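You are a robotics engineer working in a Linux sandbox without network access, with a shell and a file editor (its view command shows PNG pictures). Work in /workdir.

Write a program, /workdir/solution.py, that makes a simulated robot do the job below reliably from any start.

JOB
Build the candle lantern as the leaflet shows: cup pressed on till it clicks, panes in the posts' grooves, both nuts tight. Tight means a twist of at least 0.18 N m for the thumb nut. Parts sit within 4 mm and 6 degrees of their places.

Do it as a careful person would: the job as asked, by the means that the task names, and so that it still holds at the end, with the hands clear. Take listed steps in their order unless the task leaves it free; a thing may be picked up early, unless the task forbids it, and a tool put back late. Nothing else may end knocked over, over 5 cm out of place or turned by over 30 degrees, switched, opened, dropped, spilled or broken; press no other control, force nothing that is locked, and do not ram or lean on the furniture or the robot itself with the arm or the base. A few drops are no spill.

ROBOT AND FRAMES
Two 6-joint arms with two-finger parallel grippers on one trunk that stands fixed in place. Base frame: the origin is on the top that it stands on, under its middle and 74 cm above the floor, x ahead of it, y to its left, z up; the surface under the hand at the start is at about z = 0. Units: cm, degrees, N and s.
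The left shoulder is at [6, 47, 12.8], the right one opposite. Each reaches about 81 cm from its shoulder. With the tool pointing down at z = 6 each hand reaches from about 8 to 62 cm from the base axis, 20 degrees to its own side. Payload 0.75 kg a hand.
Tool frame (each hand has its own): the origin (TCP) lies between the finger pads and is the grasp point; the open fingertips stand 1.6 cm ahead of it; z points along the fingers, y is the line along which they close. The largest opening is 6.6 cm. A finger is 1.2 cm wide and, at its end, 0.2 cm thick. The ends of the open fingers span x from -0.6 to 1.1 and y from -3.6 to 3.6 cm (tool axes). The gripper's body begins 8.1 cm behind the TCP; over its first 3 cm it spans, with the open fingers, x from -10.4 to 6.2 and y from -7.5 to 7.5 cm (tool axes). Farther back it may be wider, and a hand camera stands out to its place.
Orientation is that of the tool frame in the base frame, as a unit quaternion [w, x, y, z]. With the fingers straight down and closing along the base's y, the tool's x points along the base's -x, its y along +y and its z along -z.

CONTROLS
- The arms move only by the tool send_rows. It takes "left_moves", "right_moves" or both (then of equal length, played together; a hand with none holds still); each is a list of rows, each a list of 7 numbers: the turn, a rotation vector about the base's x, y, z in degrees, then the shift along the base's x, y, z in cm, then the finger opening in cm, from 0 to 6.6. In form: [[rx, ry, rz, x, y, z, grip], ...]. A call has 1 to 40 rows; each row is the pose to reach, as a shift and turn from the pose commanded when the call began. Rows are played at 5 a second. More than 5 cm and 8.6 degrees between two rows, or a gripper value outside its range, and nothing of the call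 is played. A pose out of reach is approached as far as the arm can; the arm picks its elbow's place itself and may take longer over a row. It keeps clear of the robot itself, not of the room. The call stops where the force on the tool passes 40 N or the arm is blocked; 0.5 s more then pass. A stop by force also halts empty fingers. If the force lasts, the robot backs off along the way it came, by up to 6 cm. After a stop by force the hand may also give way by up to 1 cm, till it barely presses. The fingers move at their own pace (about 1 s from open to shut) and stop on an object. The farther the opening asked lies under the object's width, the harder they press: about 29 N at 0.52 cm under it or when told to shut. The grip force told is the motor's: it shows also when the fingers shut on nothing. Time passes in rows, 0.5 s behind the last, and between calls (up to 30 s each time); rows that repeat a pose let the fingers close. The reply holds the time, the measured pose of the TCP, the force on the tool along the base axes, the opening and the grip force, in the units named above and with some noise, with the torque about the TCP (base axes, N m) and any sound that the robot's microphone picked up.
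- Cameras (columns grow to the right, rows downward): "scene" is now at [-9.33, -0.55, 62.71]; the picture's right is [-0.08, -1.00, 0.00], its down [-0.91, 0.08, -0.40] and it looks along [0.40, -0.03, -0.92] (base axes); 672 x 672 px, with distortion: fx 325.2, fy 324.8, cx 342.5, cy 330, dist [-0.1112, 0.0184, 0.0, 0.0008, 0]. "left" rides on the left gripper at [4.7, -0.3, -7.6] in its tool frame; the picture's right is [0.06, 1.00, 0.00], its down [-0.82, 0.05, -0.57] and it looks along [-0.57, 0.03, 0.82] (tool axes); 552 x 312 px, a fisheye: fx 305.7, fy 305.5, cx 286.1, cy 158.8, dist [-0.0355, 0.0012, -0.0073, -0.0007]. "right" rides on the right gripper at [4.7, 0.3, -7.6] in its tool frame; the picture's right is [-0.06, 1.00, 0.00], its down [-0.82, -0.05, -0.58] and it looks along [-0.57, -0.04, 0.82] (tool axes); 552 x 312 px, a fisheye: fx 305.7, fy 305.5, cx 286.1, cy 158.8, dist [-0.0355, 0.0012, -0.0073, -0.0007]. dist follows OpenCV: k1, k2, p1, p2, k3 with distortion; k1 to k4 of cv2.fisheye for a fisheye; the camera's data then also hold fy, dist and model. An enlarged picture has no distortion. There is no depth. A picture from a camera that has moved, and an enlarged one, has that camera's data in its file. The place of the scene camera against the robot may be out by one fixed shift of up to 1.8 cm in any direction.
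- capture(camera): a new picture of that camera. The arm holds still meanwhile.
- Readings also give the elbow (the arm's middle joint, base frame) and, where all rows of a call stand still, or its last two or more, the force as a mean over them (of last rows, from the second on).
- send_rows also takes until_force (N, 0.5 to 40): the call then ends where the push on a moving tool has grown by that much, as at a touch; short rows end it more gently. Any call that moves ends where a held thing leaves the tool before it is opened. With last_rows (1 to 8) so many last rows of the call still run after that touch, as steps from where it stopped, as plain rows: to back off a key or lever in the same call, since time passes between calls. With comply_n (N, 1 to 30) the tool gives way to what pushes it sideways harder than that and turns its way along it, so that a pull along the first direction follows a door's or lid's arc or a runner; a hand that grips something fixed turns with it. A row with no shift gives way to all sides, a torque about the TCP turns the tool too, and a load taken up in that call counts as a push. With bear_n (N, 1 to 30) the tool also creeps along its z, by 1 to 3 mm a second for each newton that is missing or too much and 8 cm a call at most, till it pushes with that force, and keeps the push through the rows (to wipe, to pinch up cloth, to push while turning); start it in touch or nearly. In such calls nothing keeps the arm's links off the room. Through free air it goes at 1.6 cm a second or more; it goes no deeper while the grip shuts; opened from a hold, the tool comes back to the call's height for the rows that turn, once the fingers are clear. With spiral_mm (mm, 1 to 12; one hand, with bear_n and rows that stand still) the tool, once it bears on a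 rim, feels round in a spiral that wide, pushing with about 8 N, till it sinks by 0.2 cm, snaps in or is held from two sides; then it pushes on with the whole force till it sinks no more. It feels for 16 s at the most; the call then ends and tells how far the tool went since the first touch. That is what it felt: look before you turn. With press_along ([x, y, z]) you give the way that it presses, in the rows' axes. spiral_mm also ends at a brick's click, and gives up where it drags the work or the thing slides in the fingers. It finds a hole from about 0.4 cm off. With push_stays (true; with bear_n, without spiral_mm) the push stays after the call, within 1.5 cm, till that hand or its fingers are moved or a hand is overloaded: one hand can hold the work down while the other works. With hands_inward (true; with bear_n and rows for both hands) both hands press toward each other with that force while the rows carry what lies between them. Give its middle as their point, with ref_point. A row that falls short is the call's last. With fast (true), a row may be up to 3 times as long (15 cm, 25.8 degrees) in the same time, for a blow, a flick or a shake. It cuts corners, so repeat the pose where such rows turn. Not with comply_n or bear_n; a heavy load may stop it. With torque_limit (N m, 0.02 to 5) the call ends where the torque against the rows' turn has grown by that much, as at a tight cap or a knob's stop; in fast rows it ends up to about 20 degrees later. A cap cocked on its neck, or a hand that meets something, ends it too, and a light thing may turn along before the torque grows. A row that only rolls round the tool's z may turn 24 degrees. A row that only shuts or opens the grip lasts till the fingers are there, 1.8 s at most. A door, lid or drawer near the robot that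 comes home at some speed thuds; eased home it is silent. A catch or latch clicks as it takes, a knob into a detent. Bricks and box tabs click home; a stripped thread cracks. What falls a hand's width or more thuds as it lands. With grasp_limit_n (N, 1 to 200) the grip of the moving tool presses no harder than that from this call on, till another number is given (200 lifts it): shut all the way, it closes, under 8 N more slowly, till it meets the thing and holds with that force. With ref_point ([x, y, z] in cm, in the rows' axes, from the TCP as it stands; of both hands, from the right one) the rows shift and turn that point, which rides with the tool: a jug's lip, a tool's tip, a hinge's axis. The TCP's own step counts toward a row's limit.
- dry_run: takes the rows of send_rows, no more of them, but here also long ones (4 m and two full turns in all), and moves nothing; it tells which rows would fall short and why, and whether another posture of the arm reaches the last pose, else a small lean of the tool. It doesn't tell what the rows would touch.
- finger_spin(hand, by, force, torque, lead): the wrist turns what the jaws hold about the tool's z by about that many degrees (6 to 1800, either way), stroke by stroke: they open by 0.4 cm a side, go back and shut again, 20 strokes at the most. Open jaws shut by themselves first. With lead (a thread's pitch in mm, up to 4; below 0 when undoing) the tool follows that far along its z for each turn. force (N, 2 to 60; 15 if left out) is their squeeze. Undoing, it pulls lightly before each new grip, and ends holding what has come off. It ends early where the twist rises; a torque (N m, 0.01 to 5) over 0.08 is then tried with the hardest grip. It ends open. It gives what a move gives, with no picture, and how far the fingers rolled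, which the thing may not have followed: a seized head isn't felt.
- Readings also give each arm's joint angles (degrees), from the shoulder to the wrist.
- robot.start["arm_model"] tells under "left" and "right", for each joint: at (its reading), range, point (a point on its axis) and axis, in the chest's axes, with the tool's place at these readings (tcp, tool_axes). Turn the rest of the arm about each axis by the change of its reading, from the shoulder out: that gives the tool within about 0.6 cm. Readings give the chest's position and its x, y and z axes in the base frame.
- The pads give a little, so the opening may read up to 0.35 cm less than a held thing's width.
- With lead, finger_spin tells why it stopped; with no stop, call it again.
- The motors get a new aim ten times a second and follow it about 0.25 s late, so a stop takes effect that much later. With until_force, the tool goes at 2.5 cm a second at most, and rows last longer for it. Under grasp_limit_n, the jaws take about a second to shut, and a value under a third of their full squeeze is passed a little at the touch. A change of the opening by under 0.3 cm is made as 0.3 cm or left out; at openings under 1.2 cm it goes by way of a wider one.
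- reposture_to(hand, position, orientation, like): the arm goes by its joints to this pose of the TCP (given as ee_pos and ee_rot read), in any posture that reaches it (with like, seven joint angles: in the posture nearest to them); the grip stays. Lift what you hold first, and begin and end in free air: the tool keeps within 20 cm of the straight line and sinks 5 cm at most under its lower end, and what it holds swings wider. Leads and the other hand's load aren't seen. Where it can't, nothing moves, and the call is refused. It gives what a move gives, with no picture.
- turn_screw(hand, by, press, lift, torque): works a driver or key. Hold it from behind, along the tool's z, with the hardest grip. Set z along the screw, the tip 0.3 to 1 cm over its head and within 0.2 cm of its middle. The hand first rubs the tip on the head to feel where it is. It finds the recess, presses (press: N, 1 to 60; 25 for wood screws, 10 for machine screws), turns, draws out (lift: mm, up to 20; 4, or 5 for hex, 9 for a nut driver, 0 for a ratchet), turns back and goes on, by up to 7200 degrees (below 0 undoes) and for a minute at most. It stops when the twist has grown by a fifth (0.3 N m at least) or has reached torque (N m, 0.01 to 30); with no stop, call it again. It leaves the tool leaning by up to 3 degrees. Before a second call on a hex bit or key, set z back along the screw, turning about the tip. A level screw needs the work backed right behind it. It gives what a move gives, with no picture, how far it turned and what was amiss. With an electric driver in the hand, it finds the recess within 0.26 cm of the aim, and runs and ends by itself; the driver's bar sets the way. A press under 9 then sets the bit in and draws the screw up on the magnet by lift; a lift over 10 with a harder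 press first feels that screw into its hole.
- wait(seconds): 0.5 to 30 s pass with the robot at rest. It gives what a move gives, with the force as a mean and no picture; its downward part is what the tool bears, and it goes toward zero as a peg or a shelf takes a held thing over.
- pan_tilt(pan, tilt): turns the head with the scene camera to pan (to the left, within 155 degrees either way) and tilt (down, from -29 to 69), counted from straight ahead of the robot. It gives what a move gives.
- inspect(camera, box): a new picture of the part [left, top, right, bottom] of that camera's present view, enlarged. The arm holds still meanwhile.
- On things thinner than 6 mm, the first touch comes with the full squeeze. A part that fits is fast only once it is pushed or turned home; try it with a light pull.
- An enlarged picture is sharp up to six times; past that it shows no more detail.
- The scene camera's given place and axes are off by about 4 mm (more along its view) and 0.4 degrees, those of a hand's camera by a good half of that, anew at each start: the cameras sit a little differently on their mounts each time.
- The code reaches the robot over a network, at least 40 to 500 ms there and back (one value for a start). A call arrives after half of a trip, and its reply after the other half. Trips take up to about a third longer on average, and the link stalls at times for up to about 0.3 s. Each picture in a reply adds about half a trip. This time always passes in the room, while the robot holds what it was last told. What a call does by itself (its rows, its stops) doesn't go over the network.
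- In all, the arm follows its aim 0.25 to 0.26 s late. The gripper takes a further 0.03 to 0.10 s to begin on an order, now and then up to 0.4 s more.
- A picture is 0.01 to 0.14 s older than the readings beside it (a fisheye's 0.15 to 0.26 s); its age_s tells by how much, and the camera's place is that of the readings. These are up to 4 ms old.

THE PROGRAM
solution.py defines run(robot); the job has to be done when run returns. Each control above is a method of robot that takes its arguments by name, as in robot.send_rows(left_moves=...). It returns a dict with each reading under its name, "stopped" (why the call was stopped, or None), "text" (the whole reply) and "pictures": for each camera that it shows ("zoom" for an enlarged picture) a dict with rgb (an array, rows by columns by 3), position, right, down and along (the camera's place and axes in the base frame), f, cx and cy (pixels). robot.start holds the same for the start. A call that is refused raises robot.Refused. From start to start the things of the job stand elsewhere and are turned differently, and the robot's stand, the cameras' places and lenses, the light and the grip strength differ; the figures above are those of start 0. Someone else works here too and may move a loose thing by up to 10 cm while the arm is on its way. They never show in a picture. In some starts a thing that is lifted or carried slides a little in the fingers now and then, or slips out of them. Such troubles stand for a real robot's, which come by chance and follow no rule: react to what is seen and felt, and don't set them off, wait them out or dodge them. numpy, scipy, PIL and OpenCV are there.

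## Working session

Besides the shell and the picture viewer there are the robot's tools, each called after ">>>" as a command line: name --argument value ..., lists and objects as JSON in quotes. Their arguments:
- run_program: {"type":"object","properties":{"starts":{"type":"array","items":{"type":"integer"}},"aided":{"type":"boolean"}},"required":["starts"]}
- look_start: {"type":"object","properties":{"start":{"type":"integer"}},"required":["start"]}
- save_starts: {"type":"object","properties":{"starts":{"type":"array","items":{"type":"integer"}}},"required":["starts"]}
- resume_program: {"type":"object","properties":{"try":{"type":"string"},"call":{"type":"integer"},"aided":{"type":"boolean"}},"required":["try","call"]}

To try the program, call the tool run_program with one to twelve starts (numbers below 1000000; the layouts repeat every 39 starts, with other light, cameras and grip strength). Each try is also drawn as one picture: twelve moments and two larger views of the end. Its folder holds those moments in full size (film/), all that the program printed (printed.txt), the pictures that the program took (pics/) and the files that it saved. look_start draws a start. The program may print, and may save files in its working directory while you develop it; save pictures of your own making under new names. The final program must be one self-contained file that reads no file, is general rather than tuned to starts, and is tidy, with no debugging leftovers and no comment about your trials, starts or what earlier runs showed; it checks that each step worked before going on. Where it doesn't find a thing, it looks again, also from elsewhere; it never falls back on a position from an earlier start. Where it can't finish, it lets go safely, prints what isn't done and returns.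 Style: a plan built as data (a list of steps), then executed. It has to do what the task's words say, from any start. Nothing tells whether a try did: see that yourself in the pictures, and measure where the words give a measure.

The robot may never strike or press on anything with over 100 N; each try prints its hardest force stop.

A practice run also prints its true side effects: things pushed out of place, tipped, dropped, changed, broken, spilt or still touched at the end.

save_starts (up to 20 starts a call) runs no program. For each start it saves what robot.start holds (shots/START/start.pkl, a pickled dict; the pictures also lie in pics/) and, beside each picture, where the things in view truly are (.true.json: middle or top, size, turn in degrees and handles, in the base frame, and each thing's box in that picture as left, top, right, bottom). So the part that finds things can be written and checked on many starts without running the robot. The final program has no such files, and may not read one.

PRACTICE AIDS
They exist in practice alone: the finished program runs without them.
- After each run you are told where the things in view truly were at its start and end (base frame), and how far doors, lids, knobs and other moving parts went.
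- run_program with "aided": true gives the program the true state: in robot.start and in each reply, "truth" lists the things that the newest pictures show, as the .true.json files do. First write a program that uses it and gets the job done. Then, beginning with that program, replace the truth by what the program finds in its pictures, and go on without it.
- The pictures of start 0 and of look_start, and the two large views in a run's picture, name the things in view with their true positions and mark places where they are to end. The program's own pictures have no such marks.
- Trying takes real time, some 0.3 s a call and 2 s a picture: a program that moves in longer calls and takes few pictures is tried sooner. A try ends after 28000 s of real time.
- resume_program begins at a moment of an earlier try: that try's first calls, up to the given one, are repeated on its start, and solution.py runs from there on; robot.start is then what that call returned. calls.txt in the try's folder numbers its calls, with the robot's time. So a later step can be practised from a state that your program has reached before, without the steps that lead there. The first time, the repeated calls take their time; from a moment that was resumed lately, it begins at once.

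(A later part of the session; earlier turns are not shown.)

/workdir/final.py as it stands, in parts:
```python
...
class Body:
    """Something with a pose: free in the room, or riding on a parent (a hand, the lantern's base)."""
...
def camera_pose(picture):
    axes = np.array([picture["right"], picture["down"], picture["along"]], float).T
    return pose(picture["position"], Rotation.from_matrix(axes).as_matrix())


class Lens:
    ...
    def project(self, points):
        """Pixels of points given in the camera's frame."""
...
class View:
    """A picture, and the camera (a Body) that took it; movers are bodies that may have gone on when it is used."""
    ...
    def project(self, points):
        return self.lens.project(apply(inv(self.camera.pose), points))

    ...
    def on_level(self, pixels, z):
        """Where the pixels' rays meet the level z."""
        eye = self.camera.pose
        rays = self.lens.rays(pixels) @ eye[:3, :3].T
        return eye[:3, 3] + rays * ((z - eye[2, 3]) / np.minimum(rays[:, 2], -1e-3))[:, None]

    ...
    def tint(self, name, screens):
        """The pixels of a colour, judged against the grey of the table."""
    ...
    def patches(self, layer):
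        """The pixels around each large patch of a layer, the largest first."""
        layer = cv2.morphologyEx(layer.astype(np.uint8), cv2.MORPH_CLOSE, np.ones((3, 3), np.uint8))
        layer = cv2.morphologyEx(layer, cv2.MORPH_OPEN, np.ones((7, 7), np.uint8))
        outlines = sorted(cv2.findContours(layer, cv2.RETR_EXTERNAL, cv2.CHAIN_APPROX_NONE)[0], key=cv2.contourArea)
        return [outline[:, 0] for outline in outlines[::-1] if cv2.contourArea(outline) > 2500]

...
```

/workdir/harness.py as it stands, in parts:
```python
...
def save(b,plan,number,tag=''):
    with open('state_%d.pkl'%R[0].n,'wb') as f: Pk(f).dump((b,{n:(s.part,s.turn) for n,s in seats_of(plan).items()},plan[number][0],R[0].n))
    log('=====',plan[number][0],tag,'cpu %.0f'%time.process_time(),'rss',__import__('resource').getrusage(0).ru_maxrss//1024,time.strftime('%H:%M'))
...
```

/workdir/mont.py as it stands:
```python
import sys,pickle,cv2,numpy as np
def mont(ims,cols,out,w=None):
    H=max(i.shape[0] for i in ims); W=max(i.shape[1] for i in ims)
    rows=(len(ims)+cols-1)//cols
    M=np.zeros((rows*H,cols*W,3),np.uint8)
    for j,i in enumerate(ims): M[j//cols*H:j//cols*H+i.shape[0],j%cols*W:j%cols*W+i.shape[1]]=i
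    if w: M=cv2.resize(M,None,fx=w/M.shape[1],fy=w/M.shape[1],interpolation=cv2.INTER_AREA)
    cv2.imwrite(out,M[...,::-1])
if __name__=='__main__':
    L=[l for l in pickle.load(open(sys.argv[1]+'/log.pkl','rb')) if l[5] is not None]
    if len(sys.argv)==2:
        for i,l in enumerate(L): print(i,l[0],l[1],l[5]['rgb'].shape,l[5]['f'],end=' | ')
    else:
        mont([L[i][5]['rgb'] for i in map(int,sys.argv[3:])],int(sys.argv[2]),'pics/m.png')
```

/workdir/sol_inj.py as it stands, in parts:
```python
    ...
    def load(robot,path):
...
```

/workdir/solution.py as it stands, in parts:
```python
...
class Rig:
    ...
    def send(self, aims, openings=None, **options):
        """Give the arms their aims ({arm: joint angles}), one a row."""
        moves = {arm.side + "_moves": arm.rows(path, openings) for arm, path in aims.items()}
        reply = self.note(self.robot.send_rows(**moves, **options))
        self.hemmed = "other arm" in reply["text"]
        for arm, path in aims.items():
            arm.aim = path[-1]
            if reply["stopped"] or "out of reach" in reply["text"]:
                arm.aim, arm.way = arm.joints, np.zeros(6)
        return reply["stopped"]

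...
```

```bash
cd /workdir && cmp solution.py final_092.py && echo same; ls runs/092_start215/pics | tail -150 | grep png | tr '\n' ' '; echo; awk '{printf "%s:%s:%s ",$1,$2,$4}' runs/092_start215/calls.txt | tr ' ' '\n' | tail -330 | tr '\n' ' ' | sed 's/send_rows/s/g; s/capture/C/g; s/inspect/I/g'
```

```text
same
737_right.png 740_right.png 749_scene.png 750_zoom.png 751_zoom.png 752_zoom.png 753_zoom.png 754_zoom.png 755_zoom.png 756_zoom.png 757_zoom.png 758_zoom.png 759_zoom.png 761_zoom.png 763_right.png 765_right.png 773_right.png 774_zoom.png 786_right.png 788_right.png 792_right.png 801_right.png 802_zoom.png 814_right.png 816_right.png 818_right.png 828_scene.png 830_zoom.png 831_scene.png 832_zoom.png 834_right.png 836_right.png 838_right.png 839_zoom.png 842_right.png 843_zoom.png 851_right.png 852_zoom.png 867_right.png 869_right.png 872_right.png 882_right.png 883_zoom.png 895_right.png 900_scene.png 902_zoom.png 904_right.png 907_right.png 915_right.png 916_zoom.png 918_right.png 919_zoom.png 922_right.png 923_zoom.png 937_right.png 938_zoom.png 940_right.png 943_right.png 950_scene.png 952_zoom.png 954_right.png 957_right.png 960_scene.png 962_zoom.png 964_right.png 966_right.png 973_scene.png 975_zoom.png 977_right.png 979_right.png 982_scene.png 984_zoom.png 987_right.png 992_right.png 998_scene.png 
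712:1059.6:s 713:1059.6:C 714:1061.5:s 715:1061.6:C 716:1063.1:s 717:1064.5:s 718:1065.9:s 719:1067.2:s 720:1069.2:s 721:1075.7:s 722:1078.1:s 723:1078.1:C 724:1078.2:I 725:1080.0:s 726:1081.3:s 727:1082.7:s 728:1084.1:s 729:1085.5:s 730:1086.8:s 731:1088.2:s 732:1089.6:s 733:1090.9:s 734:1092.3:s 735:1094.3:s 736:1094.3:C 737:1101.2:s 738:1101.2:C 739:1103.1:s 740:1104.5:s 741:1104.6:C 742:1106.2:s 743:1107.5:s 744:1108.9:s 745:1110.3:s 746:1111.7:s 747:1113.1:s 748:1115.0:s 749:1121.0:s 750:1121.0:C 751:1121.1:I 752:1123.0:s 753:1124.4:s 754:1125.8:s 755:1127.2:s 756:1128.5:s 757:1129.9:s 758:1131.3:s 759:1132.7:s 760:1134.1:s 761:1135.4:s 762:1137.2:s 763:1137.3:C 764:1144.8:s 765:1144.8:C 766:1146.7:s 767:1146.8:C 768:1148.3:s 769:1149.7:s 770:1151.1:s 771:1152.4:s 772:1154.4:s 773:1157.1:s 774:1158.5:s 775:1162.5:s 776:1162.6:C 777:1165.7:s 778:1165.8:I 779:1166.5:C 780:1166.9:I 781:1170.0:s 782:1170.0:C 783:1175.2:s 784:1175.3:C 785:1189.8:s 786:1189.9:C 787:1190.0:I 788:1192.1:s 789:1193.5:s 790:1193.5:C 791:1193.6:I 792:1195.3:s 793:1196.7:s 794:1198.1:s 795:1199.5:s 796:1200.8:s 797:1202.8:s 798:1209.1:s 799:1209.2:C 800:1209.3:I 801:1212.1:s 802:1213.5:s 803:1214.8:s 804:1216.2:s 805:1217.6:s 806:1219.0:s 807:1220.3:s 808:1221.7:s 809:1223.1:s 810:1224.5:s 811:1225.9:s 812:1227.2:s 813:1229.2:s 814:1229.2:C 815:1235.5:s 816:1235.5:C 817:1237.7:s 818:1239.0:s 819:1239.1:C 820:1240.6:s 821:1242.0:s 822:1243.4:s 823:1244.8:s 824:1246.1:s 825:1247.5:s 826:1249.0:s 827:1250.9:s 828:1256.8:s 829:1256.9:C 830:1257.0:I 831:1260.1:s 832:1261.5:s 833:1262.9:s 834:1264.3:s 835:1265.7:s 836:1267.0:s 837:1268.4:s 838:1269.8:s 839:1271.1:s 840:1272.5:s 841:1274.1:s 842:1274.2:C 843:1275.7:s 844:1277.7:s 845:1284.1:s 846:1286.5:s 847:1286.6:C 848:1288.4:s 849:1288.5:I 850:1294.0:s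 851:1294.1:C 852:1296.0:s 853:1297.4:s 854:1297.4:C 855:1299.0:s 856:1300.3:s 857:1301.7:s 858:1303.1:s 859:1304.5:s 860:1306.4:s 861:1310.7:s 862:1310.8:C 863:1310.9:I 864:1312.8:s 865:1312.9:C 866:1313.0:I 867:1315.7:s 868:1317.0:s 869:1317.1:C 870:1317.2:I 871:1319.6:s 872:1321.0:s 873:1322.3:s 874:1323.7:s 875:1325.1:s 876:1326.5:s 877:1327.8:s 878:1329.2:s 879:1330.6:s 880:1332.0:s 881:1333.3:s 882:1334.7:s 883:1336.7:s 884:1336.8:C 885:1336.8:I 886:1343.5:s 887:1343.5:C 888:1345.7:s 889:1347.0:s 890:1347.1:C 891:1348.7:s 892:1350.6:s 893:1352.6:s 894:1354.6:s 895:1358.8:s 896:1359.1:C 897:1361.0:s 898:1361.1:I 899:1366.4:s 900:1366.5:C 901:1368.4:s 902:1370.0:s 903:1370.0:C 904:1371.6:s 905:1376.0:s 906:1376.1:C 907:1377.9:s 908:1378.0:I 909:1383.6:s 910:1383.6:C 911:1385.6:s 912:1385.6:C 913:1387.2:s 914:1389.1:s 915:1391.1:s 916:1393.1:s 917:1395.1:s 918:1398.7:s 919:1398.8:C 920:1400.6:s 921:1400.7:I 922:1406.6:s 923:1406.6:C 924:1408.5:s 925:1408.6:C 926:1410.2:s 927:1414.6:s 928:1414.7:C 929:1416.5:s 930:1416.6:I 931:1424.8:s 932:1426.4:s 933:1426.4:C 934:1428.4:s 935:1429.8:s 936:1431.1:s 937:1432.5:s 938:1432.5:C 939:1434.1:s 940:1436.1:s 941:1438.0:s 942:1440.0:s 943:1446.9:s 944:1446.9:C 945:1448.7:s 946:1448.8:I 947:1454.6:s 948:1454.7:C 949:1456.6:s 950:1458.0:s 951:1459.4:s 952:1459.4:C 953:1460.9:s 954:1462.9:s 955:1464.9:s 956:1466.9:s 957:1471.1:s 958:1471.2:C 959:1473.0:s 960:1473.1:I 961:1478.7:s 962:1478.7:C 963:1480.7:s 964:1480.7:C 965:1482.2:s 966:1486.7:s 967:1486.8:C 968:1488.5:s 969:1488.6:I 970:1495.6:s 971:1495.7:C 972:1497.6:s 973:1499.0:s 974:1499.0:C 975:1500.5:s 976:1502.5:s 977:1508.1:s 978:1508.2:C 979:1510.0:s 980:1510.1:I 981:1516.8:s 982:1516.9:C 983:1518.8:s 984:1520.2:s 985:1520.2:C 986:1521.8:s 987:1523.1:s 988:1524.5:s 989:1525.9:s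 990:1527.8:s 991:1533.1:s 992:1533.1:C 993:1533.2:I 994:1537.0:s 995:1537.0:C 996:1537.1:I 997:1539.8:s 998:1541.2:s 999:1542.5:s 1000:1542.6:C 1001:1542.7:I 1002:1545.2:s 1003:1546.6:s 1004:1548.0:s 1005:1549.3:s 1006:1550.7:s 1007:1552.1:s 1008:1553.4:s 1009:1554.8:s 1010:1556.2:s 1011:1557.5:s 1012:1558.9:s 1013:1560.3:s 1014:1561.6:s 1015:1563.0:s 1016:1564.4:s 1017:1566.2:s 1018:1566.2:C 1019:1566.3:I 1020:1568.9:s 1021:1574.2:s 1022:1574.3:C 1023:1576.2:s 1024:1576.2:I 1025:1580.8:s 1026:1580.8:C 1027:1585.1:s 1028:1591.1:s 1029:1591.2:C 1030:1593.2:s 1031:1594.5:s 1032:1594.6:C 1033:1596.2:s 1034:1597.5:s 1035:1598.9:s 1036:1600.3:s 1037:1601.7:s 1038:1603.6:s 1039:1605.6:s 1040:1610.7:s 1041:1610.7:C 
```

View /workdir/runs/092_start215/film.png

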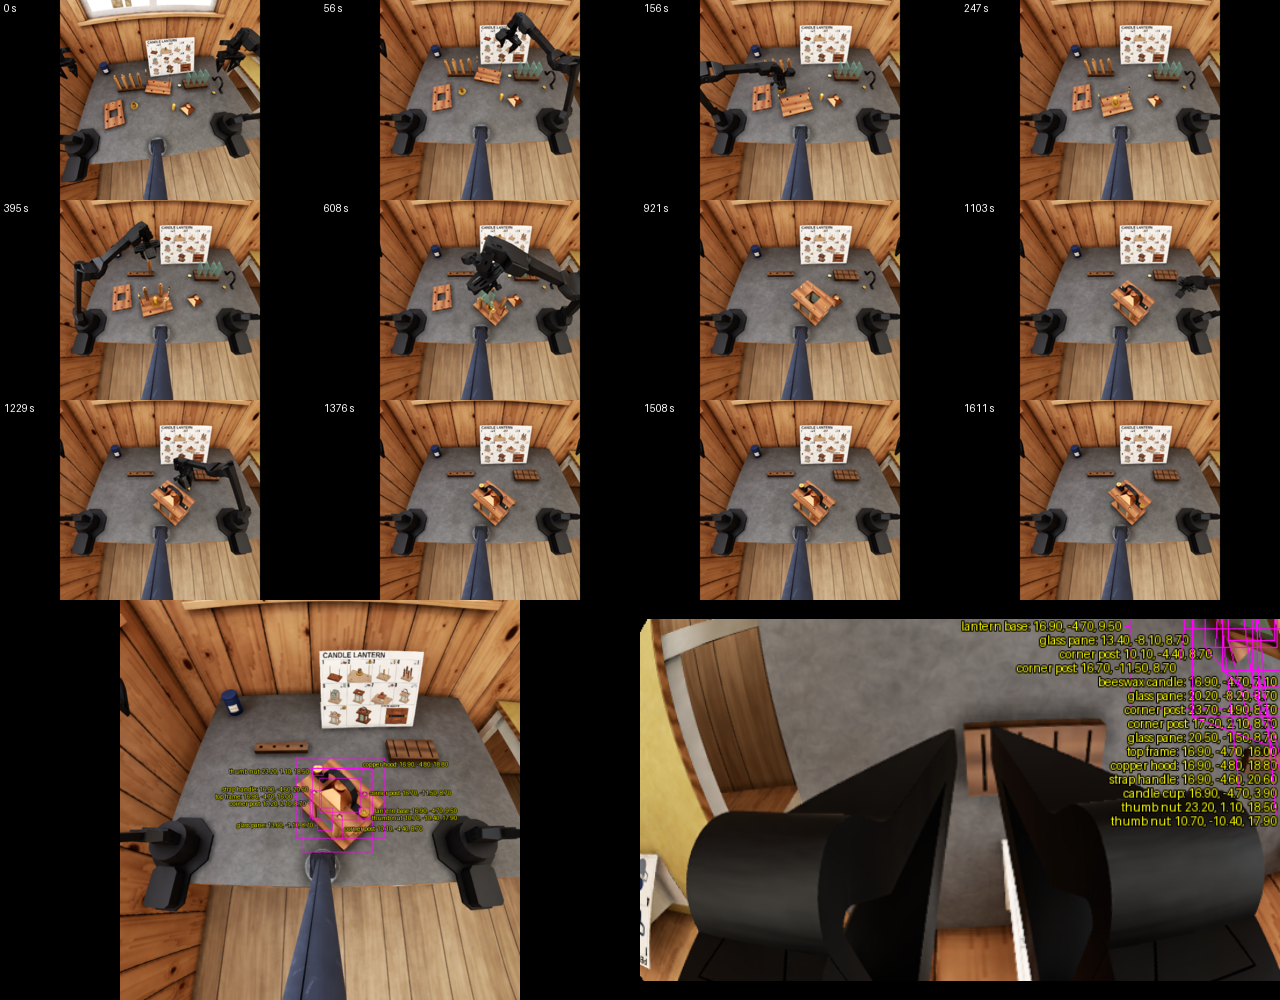

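```bash
cd /workdir && python3 - <<'E'
from PIL import Image, ImageDraw
import os,re
d='runs/092_start215/pics'
fs=sorted([f for f in os.listdir(d) if f.endswith('png')],key=lambda f:int(f.split('_')[0]))
fs=[f for f in fs if int(f.split('_')[0])>=935]
print(len(fs),fs)
hs=[f for f in fs if 'right' in f or 'left' in f]
W=Image.new('RGB',(414*5,234*((len(hs)+4)//5)))
for k,f in enumerate(hs):
    i=Image.open(d+'/'+f).resize((414,234)); ImageDraw.Draw(i).text((4,4),f,fill=(255,255,0)); W.paste(i,(414*(k%5),234*(k//5)))
W.save('o.jpg',quality=90)
E
```

```text
50 ['937_right.png', '938_zoom.png', '940_right.png', '943_right.png', '950_scene.png', '952_zoom.png', '954_right.png', '957_right.png', '960_scene.png', '962_zoom.png', '964_right.png', '966_right.png', '973_scene.png', '975_zoom.png', '977_right.png', '979_right.png', '982_scene.png', '984_zoom.png', '987_right.png', '992_right.png', '998_scene.png', '1000_zoom.png', '1002_right.png', '1006_right.png', '1012_scene.png', '1014_zoom.png', '1016_right.png', '1018_right.png', '1021_scene.png', '1023_zoom.png', '1025_right.png', '1028_right.png', '1032_scene.png', '1034_zoom.png', '1036_right.png', '1039_right.png', '1046_right.png', '1047_zoom.png', '1049_right.png', '1050_zoom.png', '1054_right.png', '1055_zoom.png', '1072_right.png', '1073_zoom.png', '1076_scene.png', '1078_zoom.png', '1080_right.png', '1083_right.png', '1086_right.png', '1095_scene.png']
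```

View /workdir/o.jpg

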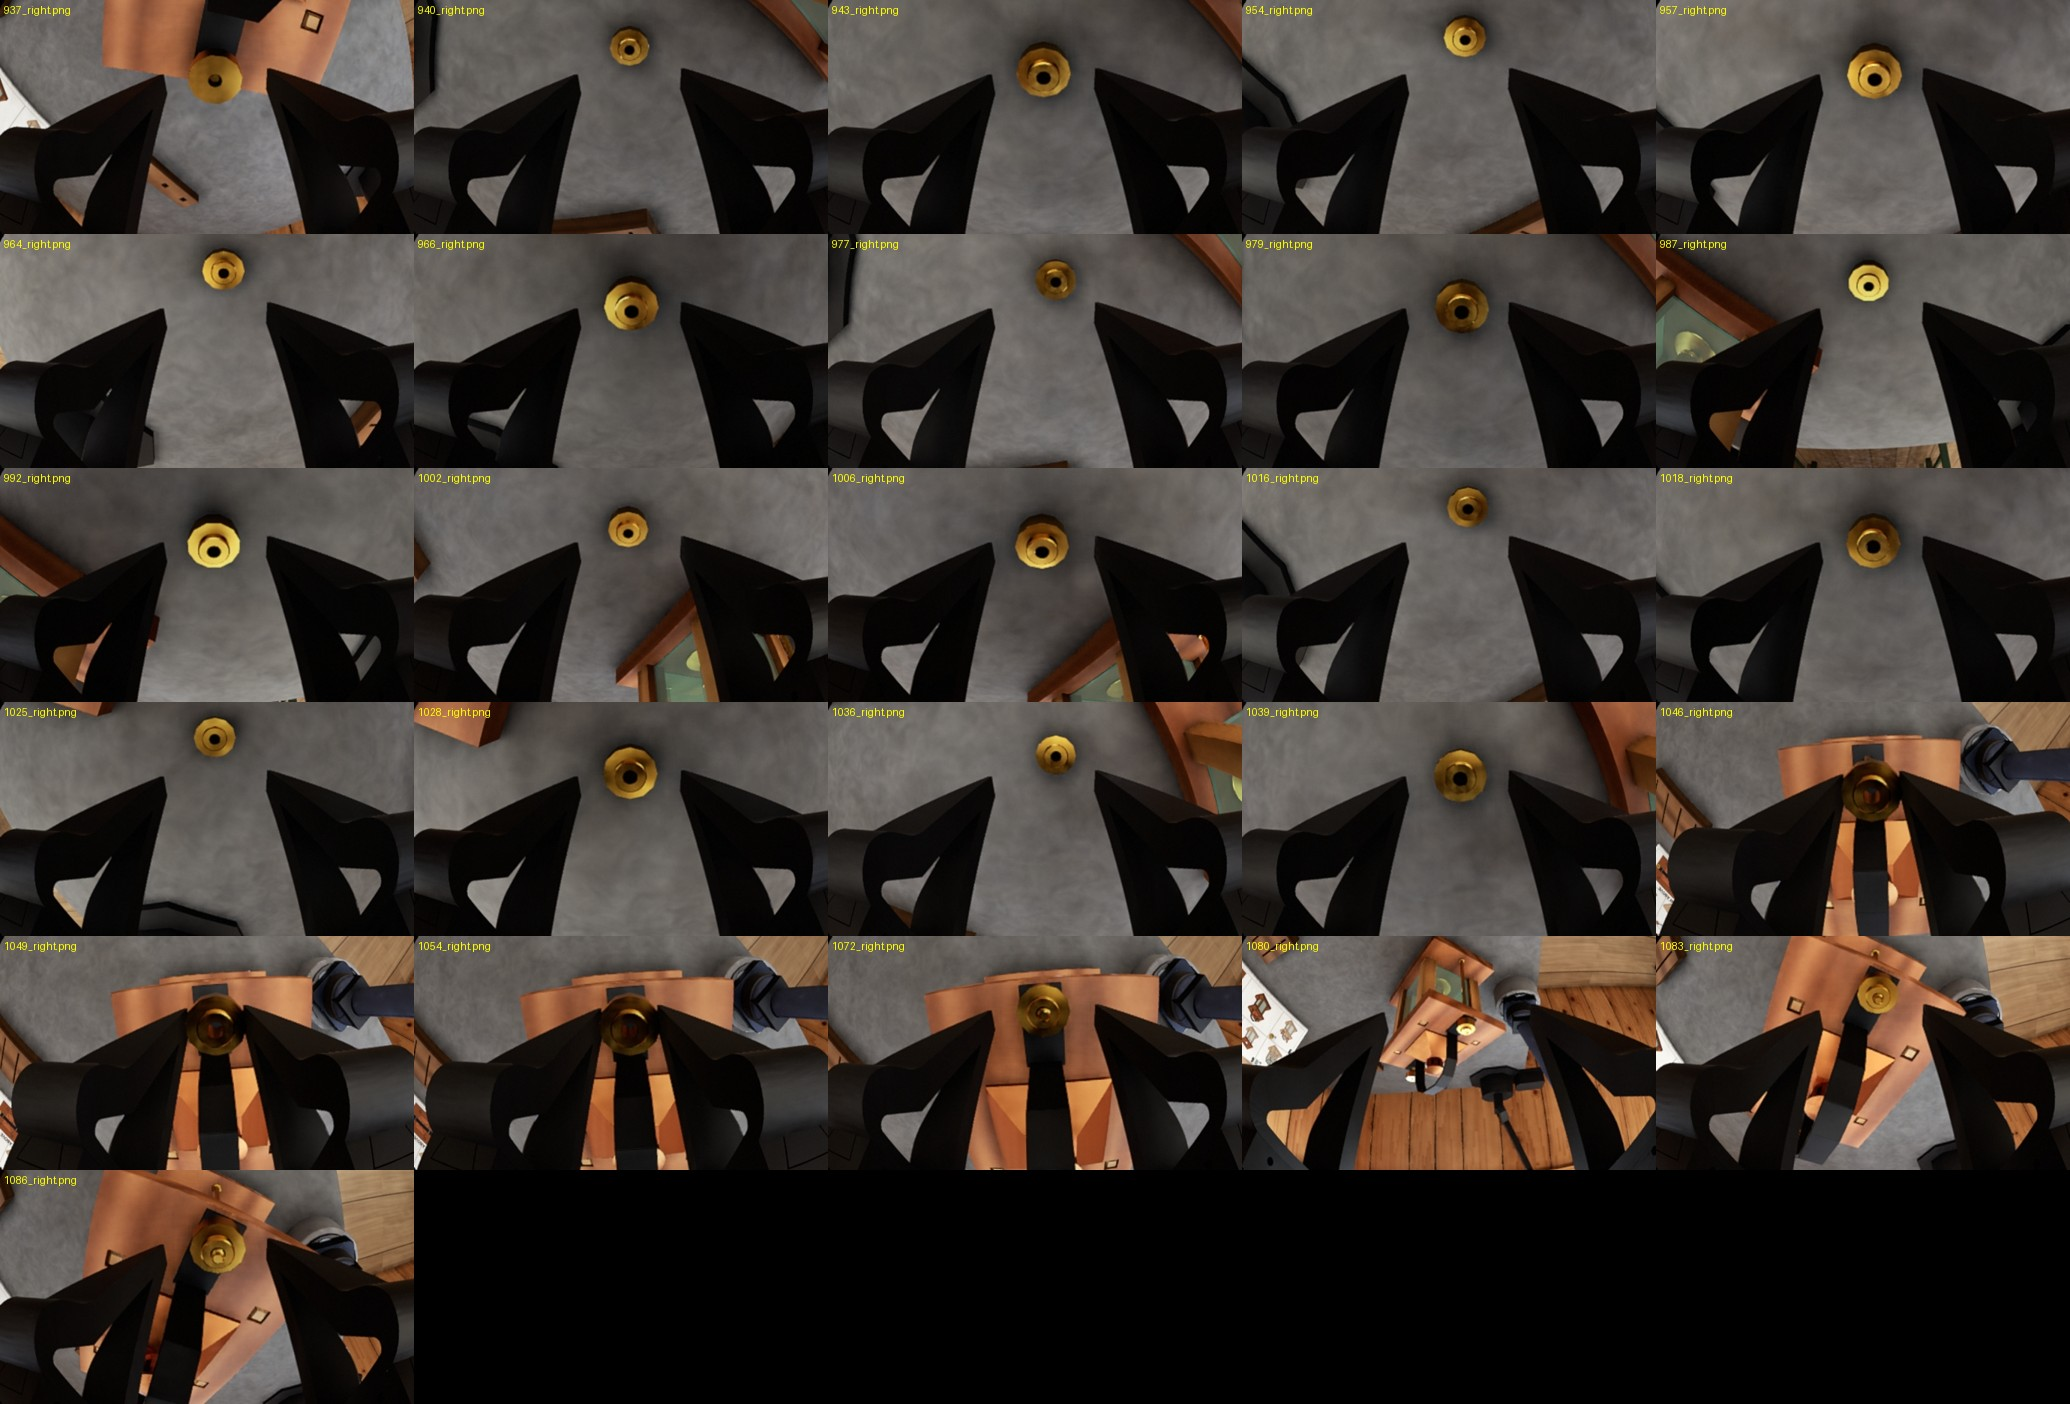

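```bash
cd /workdir && sed -n 95,219p src/c_parts.py; cat src/l_fallen.py
```

```text
def nut_shape():
    shape = Shape().round(0.75, 0, 0.5, sides=12, weights=(0.4, 0.2, 0)).round(1.28, 0.5, 1.6, weights=(0.7, 1, 1))
    return shape.loop(ring(0.34, 1.6, sides=12), weight=2)


def rack_shape(half_x, half_y, height):
    return Shape().box(half_x, half_y, 0, height, weights=(0.3, 0.5, 1))


def lantern_shape():
    """The room that the finished lantern takes."""
    return Shape().box(10, 6.8, 0, ROD_TOP, weights=(0, 0, 0)).box(5.4, 3.9, ROD_TOP, 24.5, weights=(0, 0, 0))


def leaflet_shape():
    return Shape().block(oblong(0.6, 21.3, 0, 0.4), oblong(0.6, 21.3, 26, 14.9), weights=(0, 0, 0))


def finger_outline():
    """The edges of the open fingers that their own camera sees."""
    shape = Shape()
    for side in (-1, 1):
        near, far = np.array([0.86, 3.3 * side, 1.58]), np.array([-0.15, 3.3 * side, 1.58])
        shape.line(near, far, -Z, weight=2).line(far, far + [-0.67, 0, -4], -Z)
        shape.line(near + 0.05 * side * Y, near + [0.425, 1.45 * side, -2.5], -Z)
    return shape


@cache
def hand_shape(opening):
    """The gripper's solids in its tool frame."""
    shape, none = Shape(), (0, 0, 0)
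    for side in (-1, 1):
        inner = side * opening / 2
        shape.block(oblong(0.58, 0.13, 1.62, 0.35, inner + side * 0.1),
                    oblong(1.9, 1.2, -4.6, 0.55, inner + side * 1.17), weights=none)
        shape.box(2.2, 1.0, -8.1, -4.6, 0.3, inner + side * 1.45, weights=none)
    shape.box(2.6, 7.5, -10.8, -8.1, weights=none).box(3.0, 2.6, -21, -10.8, weights=none)
    return shape.box(3.9, 2.4, -13.5, -8.1, -6.5, weights=none).box(1.5, 1.3, -10.6, -8.1, 4.7, weights=none)


def limb_shape(half, span):
    return Shape().box(half, half, -half, span + half, weights=(0, 0, 0))


def pedestal_shape():
    shape = Shape().round(11.0, 0, 1.2, sides=8, weights=(0, 0, 0)).round(7.5, 0, 14, sides=8, weights=(0, 0, 0))
    return shape.box(7, 6, 0, 7, x=-13, weights=(0, 0, 0))


def mast_shape(head):
    shape = Shape().round(5.7, 0, 2.5, sides=12, weights=(0, 0, 0))
    return shape.block(oblong(3, 3, 0), oblong(3, 3, head[2] - 8, head[0] - 3, head[1]), weights=(0, 0, 0))


WIDE = 6.6  # the hand's largest opening
PAD = 0.25  # the middle of the finger pads, along the tool's x


class Kind:
    """A kind of part: its shape, the turn that leaves it looking the same, and how it is gripped."""

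    def __init__(self, name, shape, period, width=0.0, points=(), every=15, depth=0.0, tint="warm",
                 falls=(), low_holds=(), end_over=None, stock=()):
        self.name, self.shape, self.period, self.width, self.depth = name, shape, period, width, depth
        self.tint, self.stock = tint, stock  # of a rack: the kind and the pose of each part in it
        self.leans = (0, *falls)             # of its axis as it stands, and as it may lie after a fall
        self.points = np.array(points, float)
        self.holds = list(product(self.points, range(0, 360, every)))
        self.low_holds = list(low_holds)     # further points and headings, for when it lies
        self.flips = [np.eye(4)]             # turns end over end that leave it the same
        if end_over is not None:
            self.flips.append(pose(2 * shape.bounds[0], rot(180 * unit(end_over))))
        self.round = period == 15
        self.opening = min(width + (2.0 if width > 1 else 0.95), WIDE)
        self.height = shape.cloud[:, 2].max()
        self.point = np.array([PAD, 0, depth])  # where the hand holds it, in the tool's frame
        self.overlap = self.height - points[0][2] - depth + 1.6 if points else 0.0  # of the fingers and the part

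    def grips(self, tilt, lying=False):
        """Poses of the tool in the part's frame."""
        return [pose(point, hand_down(heading, tilt)) @ pose(-self.point)
                for point, heading in self.holds + self.low_holds * lying]

    def width_in(self, grip):
        return BAND if self is STRAP and abs(grip[0, 1]) > 0.5 else self.width

    def resting(self, axes):
        """Its pose at the origin when it rests on the table, turned that way."""
        return pose(-(self.shape.cloud @ axes[2]).min() * Z, axes)

    def clear_of(self, tool, spare=0.8):
        """The tool drawn back from a grip until the fingertips are off the part."""
        return tool @ pose(-(self.overlap + spare) * Z)


BASE = Kind("base", base_shape(), 180)
CUP = Kind("cup", cup_shape(), 15, 2.82, [(0, 0, 2.4)], depth=0.5, falls=(114, 180))
CANDLE = Kind("candle", candle_shape(), 15, 2.1, [(0, 0, 5.6)], depth=0.3, falls=(90,))
CORNER_POST = Kind("post", post_shape(), 360, 2.18, [(0, 0, 11.3)], 90, falls=(90,),
                   low_holds=product([(0, 0, 8.5)], range(0, 360, 90)), end_over=X + Y)
GLASS = Kind("pane", pane_shape(), 180, 0.3, [(0, 0, 10.0)], 180, tint="green", end_over=X)
TOP_FRAME = Kind("frame", frame_shape(), 180, 3.8, [(0, 4.9, 0.9), (0, -4.9, 0.9)], 180, 0.95)
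HOOD = Kind("hood", hood_shape(), 90, 3.24, [(0, 0, 4.6)], depth=0.4, falls=(120,))
STRAP = Kind("strap", strap_shape(), 180, 1.8, [(0, 0, 7.5)], 180, 0.75, "black", falls=(91.5,),
             low_holds=product([(5.2, 0, 3), (-5.2, 0, 3)], (90, 270)))
NUT = Kind("nut", nut_shape(), 15, 2.54, [(0, 0, 1.1)], depth=0.95, falls=(41, 90, 180))
POST_RACK = Kind("post rack", rack_shape(2.17, 11.0, 2.0), 180,
                 stock=[(CORNER_POST, flat(0, 5.6 * k - 8.4, z=2.0)) for k in range(4)])
PANE_RACK = Kind("pane rack", rack_shape(5.2, 10.0, 2.73), 180, tint="glassy",
                 stock=[(GLASS, flat(0, 5.0 * k - 7.5, z=0.5)) for k in range(4)])
LARGE = (TOP_FRAME, BASE, POST_RACK, PANE_RACK)
SMALL = (HOOD, STRAP, CUP, CANDLE, NUT, NUT)


class Part(Body):
    def __init__(self, kind, frame=np.eye(4), rack=None):
        super().__init__(kind.name, kind.shape, frame, rack)
        self.kind, self.rack = kind, rack
        self.grip, self.home = None, None     # how it was last taken, and from where (parent and pose on it)
        self.lost, self.askew = False, False  # whether it has ever gone missing; whether it may lie on other things
        self.misses = 0                       # how often in a row it has not been where it seemed to be

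    def fallen(self):
        return lean_of(self.pose) > 30 or bool(self.rack and not self.parent)


# ---------------------------------------------------------------- righting a fallen part

class Righter:
    """A fallen part is gripped aslant and put down slanting the other way: upright, or first on its side elsewhere."""

    def __init__(self, shop, part, arm):
        self.shop, self.part, self.arm, self.kind = shop, part, arm, part.kind
        self.space = shop.space(arm, [part, *shop.rig.bodies()], opening=part.kind.opening)

    @cached_property
    def finisher(self):
        """Who goes on with a part that has been laid elsewhere: the arm by its rack, if it has one."""
        return Righter(self.shop, self.part, self.shop.arm_by(self.part.rack)) if self.part.rack else self

    @cached_property
    def spots(self):
        return list(islice(self.shop.free_spots(self.part, self.finisher.arm), 0, 240, 20))

    @classmethod
    def best_way(cls, shop, part):
        """The part's pose, with the end up that is to be its top, and the best way to right it or None."""
        sides = sorted(set(part.kind.leans) - {0, 180}, key=lambda lean: abs(lean - lean_of(part.pose)))
        righters, best = [cls(shop, part, arm) for arm in shop.arms], (6.0, part.pose, None)
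        for leans in ([0], *[[side, 0] for side in sides[:1]]):
            for righter, flip in product(righters, part.kind.flips):
                way = cheapest(islice(righter.ways(part.pose @ flip, leans), 40 // len(leans)**2))
                if way and (way.cost + 6 * (len(leans) - 1) < best[0] or not best[2]):
                    best = way.cost + 6 * (len(leans) - 1), part.pose @ flip, way
            if best[0] < 6:
                break
        return best[1:]

    def cost(self, tool):
        return self.shop.grip_cost(self.space, self.kind, tool, 3.5) if tool[2, 2] < -0.4 else np.inf

    def grips(self, frame, lean):
        """The grips on the part at a pose that suit a turn to a lean, each with its cost, the cheapest first."""
        tilts = [side * ((lean_of(frame) + lean) / 2 + more) for more in (0, 12, -12) for side in (1, -1)]
        tools = [frame @ grip for tilt in tilts for grip in self.kind.grips(tilt, lying=True)]
        level = min(abs(tool[2, 1]) for tool in tools) + 0.05
        tools = [shifted(tool, rise * Z) for tool in tools if abs(tool[2, 1]) < level for rise in (0, 0.35, 0.7)]
        usual = apply(frame, self.kind.points[0])
        grips = [(self.cost(tool) + 1 + tool[2, 2] + min(1, length(apply(tool, self.kind.point) - usual) / 2),
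                  inv(frame) @ tool) for tool in tools]
        return sorted((item for item in grips if item[0] < np.inf), key=lambda item: item[0])

    def goals(self, grip, lean):
        """Poses of the part at a lean: on the table, or in the empty slots of its rack."""
        rack = self.part.rack
        if rack and not lean:
            filled = [other.local for other in self.shop.parts() if other.parent is rack]
            return [rack.pose @ slot @ flat(0, 0, turn) for _, slot in rack.kind.stock
                    if all(length((slot - other)[:2, 3]) > 2 for other in filled)
                    for turn in range(0, 360, 180 if self.kind is GLASS else 90)]
        axes = min((rot(side * lean * grip[:3, 1]) for side in (1, -1)), key=lambda axes: axes[2] @ grip[:3, 2])
        goals = (flat(*spot[:2, 3], yaw) @ self.kind.resting(axes) for spot in self.spots for yaw in range(0, 360, 45))
        return (goal for goal in goals if self.space.distance(self.kind.shape, goal) > 2)

    def best_slot(self, grip):
        return min(self.goals(grip, 0), key=lambda goal: self.cost(goal @ grip))

    def ways(self, frame, leans):
        """Ways to take the part from a pose to the first of some leans, from where it can go on to the others."""
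        for taking, grip in self.grips(frame, leans[0]):
            for goal in self.goals(grip, leans[0]):
                cost = taking + self.cost(goal @ grip)
                onward = (way for flip in self.kind.flips for way in islice(self.finisher.ways(goal @ flip, leans[1:]), 4))
                if cost < np.inf and (not leans[1:] or any(way.cost < 6 for way in onward)):
                    yield Way(cost, self.part, self.arm, grip, goal)
```

```bash
cd /workdir && sed -n 1,150p src/d_view.py; cat runs/092_start215/pics/943_right.json | tr -d '\n ' | cut -c1-600
```

```text
# ---------------------------------------------------------------- pictures

def camera_pose(picture):
    axes = np.array([picture["right"], picture["down"], picture["along"]], float).T
    return pose(picture["position"], Rotation.from_matrix(axes).as_matrix())


class Lens:
    def __init__(self, picture):
        self.focal = np.array([picture["f"], picture.get("fy", picture["f"])])
        self.centre = np.array([picture["cx"], picture["cy"]])
        self.size = np.array(picture["rgb"].shape[1::-1])
        self.model = picture.get("model")
        self.dist = np.asarray(picture.get("dist", np.zeros(5)), float)

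    def project(self, points):
        """Pixels of points given in the camera's frame."""
        plane = points[..., :2] / np.maximum(points[..., 2:], 1e-3)
        k = self.dist
        if self.model == "fisheye":
            radius = np.maximum(length(plane), 1e-9)[..., None]
            a = np.minimum(np.arctan(radius), 1.3)
            plane = plane / radius * a * (1 + k[0] * a**2 + k[1] * a**4 + k[2] * a**6 + k[3] * a**8)
        elif self.model:
            plane = plane.clip(-3, 3)
            x, y = plane[..., 0], plane[..., 1]
            r2 = x * x + y * y
            gain = 1 + k[0] * r2 + k[1] * r2**2 + k[4] * r2**3
            plane = np.stack([x * gain + 2 * k[2] * x * y + k[3] * (r2 + 2 * x * x),
                              y * gain + 2 * k[3] * x * y + k[2] * (r2 + 2 * y * y)], -1)
        return plane * self.focal + self.centre - PIXEL_CENTRE

    def rays(self, pixels):
        """Directions, in the camera's frame, of pixels."""
        pixels = np.asarray(pixels, float).reshape(-1, 1, 2) + PIXEL_CENTRE
        matrix = np.array([[self.focal[0], 0, self.centre[0]], [0, self.focal[1], self.centre[1]], [0, 0, 1]])
        undo = cv2.fisheye.undistortPoints if self.model == "fisheye" else cv2.undistortPoints
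        plane = undo(pixels, matrix, self.dist).reshape(-1, 2)
        return unit(np.c_[plane, np.ones(len(plane))])


PIXEL_CENTRE = 0.5


class View:
    """A picture, and the camera (a Body) that took it; movers are bodies that may have gone on when it is used."""

    def __init__(self, picture, camera, movers=()):
        self.rgb, self.lens, self.camera = picture["rgb"], Lens(picture), camera
        self.frozen = {body: Body(body.name, body.shape, body.pose) for body in movers}
        light = cv2.GaussianBlur(np.sqrt(self.rgb.astype(np.float32) + 12) * 16, (0, 0), 0.8)
        self.slopes = [cv2.Sobel(light, cv2.CV_32F, *order, ksize=3) / 8 for order in ((1, 0), (0, 1))]
        self._maps = {}

    def project(self, points):
        return self.lens.project(apply(inv(self.camera.pose), points))

    def inside(self, pixels, margin=3):
        return np.all((pixels > margin) & (pixels < self.lens.size - 1 - margin), -1)

    def on_level(self, pixels, z):
        """Where the pixels' rays meet the level z."""
        eye = self.camera.pose
        rays = self.lens.rays(pixels) @ eye[:3, :3].T
        return eye[:3, 3] + rays * ((z - eye[2, 3]) / np.minimum(rays[:, 2], -1e-3))[:, None]

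    def read(self, layer, points):
        """What a layer as large as the picture holds at the points' pixels."""
        pixels = np.rint(self.project(points)).astype(int).clip(0, self.lens.size - 1)
        return layer[pixels[..., 1], pixels[..., 0]]

    def shows(self, points, screens=()):
        shown = self.inside(self.project(points)) & (apply(inv(self.camera.pose), points)[:, 2] > 2)
        shown[shown] = ~self.hidden(points[shown], screens)
        return shown

    def cover(self, bodies, glass=False):
        """The pixels that the bodies fill."""
        layer = np.zeros(self.rgb.shape[:2], np.uint8)
        for body in map(self.frozen.get, bodies, bodies):
            for corners in () if body.shape.clear and not glass else body.shape.corners:
                points = apply(inv(self.camera.pose) @ body.pose, corners)
                pixels = self.lens.project(points[points[:, 2] > 0.2 * length(points)])
                if len(pixels) > 2:
                    cv2.fillConvexPoly(layer, cv2.convexHull(np.rint(pixels).astype(np.int32)), 1)
        return cv2.dilate(layer, np.ones((3, 3), np.uint8)) > 0

    def tint(self, name, screens):
        """The pixels of a colour, judged against the grey of the table."""
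        table = np.mgrid[4:56:1.5, -42:43:1.5, 0:1].reshape(3, -1).T
        table = table[self.shows(table, screens)]
        grey = np.median(self.read(self.rgb, table) if len(table) > 10 else self.rgb.reshape(-1, 3), 0) + 1
        light = cv2.GaussianBlur(self.rgb.astype(np.float32), (0, 0), 0.7) / grey + 0.05
        warm, dark = light[..., 0] > 1.45 * light[..., 2], light.mean(2) < 0.6
        green = light[..., 1] > 1.07 * light[..., 0]
        return {"warm": warm, "black": dark & ~warm, "white": light.min(2) > 1.4,
                "grey": (light.max(2) < 1.18 * light.min(2)) & ~dark & (light.min(2) < 1.6),
                "green": green, "glassy": green | (light[..., 0] > 1.2 * light[..., 2])}[name]

    def patches(self, layer):
        """The pixels around each large patch of a layer, the largest first."""
        layer = cv2.morphologyEx(layer.astype(np.uint8), cv2.MORPH_CLOSE, np.ones((3, 3), np.uint8))
        layer = cv2.morphologyEx(layer, cv2.MORPH_OPEN, np.ones((7, 7), np.uint8))
        outlines = sorted(cv2.findContours(layer, cv2.RETR_EXTERNAL, cv2.CHAIN_APPROX_NONE)[0], key=cv2.contourArea)
        return [outline[:, 0] for outline in outlines[::-1] if cv2.contourArea(outline) > 2500]

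    def hidden(self, points, bodies):
        hidden = np.zeros(len(points), bool)
        for body in map(self.frozen.get, bodies, bodies):
            back = inv(body.pose)
            hidden |= body.shape.hides(apply(back, points), apply(back, self.camera.place))
        return hidden

    def samples(self, body, screens, spacing=5.0):
        """Points along the body's visible edges: place and direction (its own frame) and weight."""
        edges, frame = body.shape.edges, body.pose
        eye = apply(inv(frame), self.camera.place)
        facing = [np.sum(unit(eye - edges[:, :3]) * edges[:, k:k + 3], 1) for k in (6, 9)]
        edges = edges[np.where(edges[:, 12] > 0, facing[0] * facing[1] < 0, np.maximum(*facing) > 0.03)]
        span = length(self.project(apply(frame, edges[:, :3])) - self.project(apply(frame, edges[:, 3:6])))
        counts = np.clip(np.rint(span / spacing), 1, 40).astype(int)
        index = np.repeat(np.arange(len(edges)), counts)
        share = (np.arange(len(index)) - np.repeat(np.cumsum(counts) - counts, counts) + 1.0) / (counts[index] + 1)
        along = (edges[:, 3:6] - edges[:, :3])[index]
        points = edges[index, :3] + along * share[:, None]
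        weights = edges[index, 13] * np.minimum(span / counts / spacing, 1.0)[index]
        keep = self.shows(apply(frame, points), {body, *screens})
        return points[keep], unit(along[keep]), weights[keep]

    def normals(self, points, directions):
        """Pixels of edge points, and the direction across the edge there."""
        pixels = self.project(points)
        along = unit(self.project(points + 0.02 * directions) - pixels)
        return pixels, np.stack([-along[..., 1], along[..., 0]], -1)

    def profiles(self, pixels, normals, reach):
        """Strength of edges that run the right way, sampled across each edge point."""
        steps = np.arange(-reach, reach + 1, dtype=np.float32)
        along = np.c_[normals[:, 1], -normals[:, 0]]
        total = [0, 0]
        for side in (-1.5, 0, 1.5):
            grid = ((pixels + side * along)[:, None] + steps[None, :, None] * normals[:, None]).astype(np.float32)
            total = [t + cv2.remap(s, grid, None, cv2.INTER_LINEAR) / 3 for t, s in zip(total, self.slopes)]
        across, lengthwise = [length(total[0] * n[:, None, :1] + total[1] * n[:, None, 1:]) for n in (normals, along)]
        return np.sqrt(np.maximum(across**2 - lengthwise**2, 0))

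    def edge_maps(self, blur):
        """For eight directions, how near each pixel is to an edge of that direction (0 to 1)."""
{"position":[15.63,-20.89,10.66],"right":[0.2746,0.9615,0.0117],"down":[0.7517,-0.2222,0.621],"along":[0.5997,-0.1617,-0.7837],"f":305.7,"cx":286.1,"cy":158.8,"fy":305.5,"dist":[-0.0355,0.0012,-0.0073,-0.0007],"model":"fisheye","age_s":0.187}
```

View /workdir/runs/092_start219/film.png

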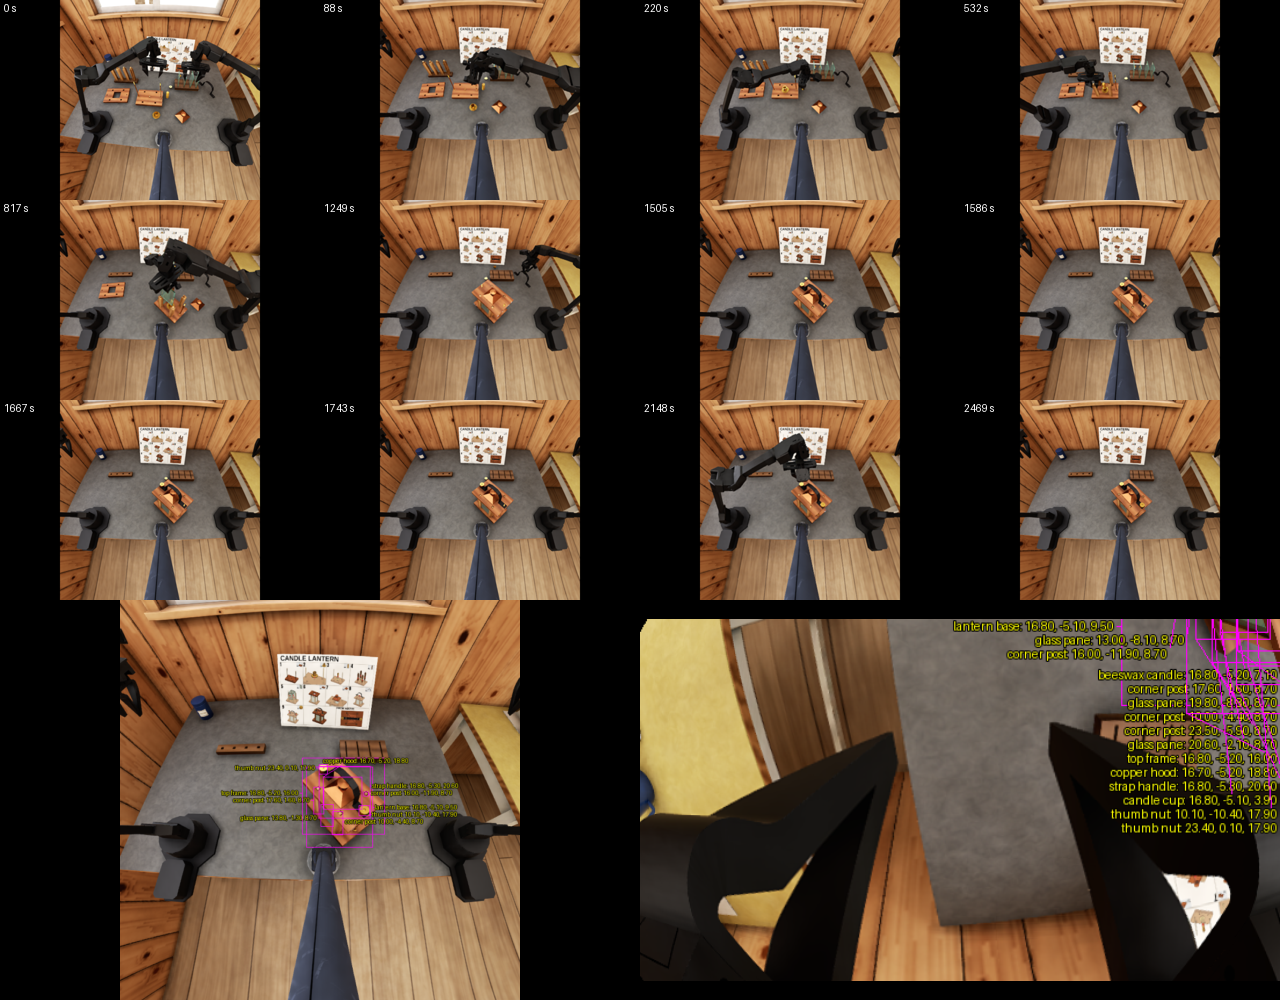

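```bash
cd /workdir && python3 - <<'E'
from dev import *
from PIL import Image, ImageDraw
import os
def L(d): return sorted([f for f in os.listdir(d) if f.endswith('png')],key=lambda f:int(f.split('_')[0]))
def pic(d,f):
    p=json.load(open(d+'/'+f[:-3]+'json')); p['rgb']=np.array(Image.open(d+'/'+f).convert('RGB')); return p
def view(d,f):
    p=pic(d,f); return View(p,Body('c',None,camera_pose(p)))
d='runs/092_start219/pics'; fs=L(d)
print([f[:-4] for f in fs if int(f.split('_')[0])<70]); print([f[:-4] for f in fs if 860<int(f.split('_')[0])<1120])
ims=[]
for f in [f for f in fs if 'scene' in f][2:3]+[f for f in fs if 'scene' in f and 900<int(f.split('_')[0])<1100][2:3]:
    v=view(d,f); px=v.project(np.array([42.2,-3.5,1.0])).astype(int); w=v.tint('warm',[])
    c=v.rgb[px[1]-40:px[1]+40,px[0]-40:px[0]+40]; m=np.repeat(w[px[1]-40:px[1]+40,px[0]-40:px[0]+40,None]*255,3,2).astype(np.uint8)
    ims+=[cv2.resize(c,(400,400),interpolation=cv2.INTER_NEAREST),cv2.resize(m,(400,400),interpolation=cv2.INTER_NEAREST)]
    print(f,v.rgb[px[1]-3:px[1]+4,px[0]].tolist())
d='runs/092_start220/pics'; fs=L(d); print([f[:-4] for f in fs][:24])
for f in [f for f in fs if 'scene' in f][2:4]:
    v=view(d,f); g=v.tint('grey',[]); ims+=[cv2.resize(v.rgb,(400,400)),cv2.resize(np.repeat(g[...,None]*255,3,2).astype(np.uint8),(400,400))]
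    print(f,[(len(p),np.median(v.on_level(p,0)[:,:2],0)) for p in v.patches(g)])
Image.fromarray(np.vstack([np.hstack(ims[:4]),np.hstack(ims[4:])])).save('o.jpg',quality=92)
E
```

```text
['000_scene', '000_left', '000_right', '003_left', '004_right', '006_scene', '007_scene', '008_zoom', '009_zoom', '011_zoom', '012_zoom', '013_zoom', '014_zoom', '015_zoom', '017_zoom', '018_zoom', '019_zoom', '020_zoom', '023_left', '026_left', '029_left', '031_left', '036_left', '039_left', '044_right', '046_right', '050_right', '052_right', '056_right', '059_right', '062_scene', '064_right', '067_right', '069_right']
['861_right', '864_left', '866_left', '868_left', '870_scene', '871_zoom', '872_scene', '874_right', '876_right', '878_right', '880_right', '883_left', '885_left', '887_left', '889_scene', '890_zoom', '891_scene', '893_right', '895_right', '897_right', '899_right', '902_left', '904_left', '906_left', '908_scene', '909_zoom', '910_scene', '912_right', '914_right', '916_right', '918_right', '921_left', '923_left', '925_left', '927_scene', '928_zoom', '929_scene', '931_right', '933_right', '935_right', '937_right', '940_left', '942_left', '944_left', '946_scene', '947_zoom', '948_scene', '950_right', '952_right', '954_right', '956_right', '957_zoom', '959_scene', '960_zoom', '961_zoom', '962_zoom', '963_zoom', '964_zoom', '965_zoom', '966_scene', '967_zoom', '969_right', '971_right', '973_right', '974_zoom', '978_right', '979_zoom', '992_right', '993_zoom', '995_right', '996_zoom', '998_right', '999_zoom', '1006_right', '1007_zoom', '1020_right', '1021_zoom', '1024_right', '1025_zoom', '1040_right', '1041_zoom', '1048_right', '1049_zoom', '1056_right', '1057_zoom', '1062_right', '1063_zoom', '1066_left', '1067_zoom', '1085_left', '1086_zoom', '1095_left', '1096_zoom', '1101_left',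 '1102_zoom', '1112_left', '1113_zoom']
007_scene.png [[254, 253, 191], [255, 255, 197], [245, 242, 186], [124, 119, 77], [37, 28, 5], [47, 40, 30], [63, 58, 52]]
927_scene.png [[252, 252, 187], [255, 255, 194], [245, 241, 182], [131, 121, 73], [53, 39, 8], [54, 36, 17], [74, 48, 32]]
['000_scene', '000_left', '000_right', '003_left', '004_right', '006_scene', '007_scene', '008_scene', '009_scene', '010_scene', '011_scene', '012_scene', '013_zoom', '014_zoom', '015_zoom', '017_zoom', '018_zoom', '019_zoom', '020_zoom', '021_zoom', '022_zoom', '023_zoom', '025_zoom', '026_zoom']
007_scene.png [(3790, array([9.05, 4.49])), (319, array([-8.29, 60.91]))]
008_scene.png [(3375, array([ 9.48, -3.73])), (314, array([-8.23, 61.1 ]))]
```

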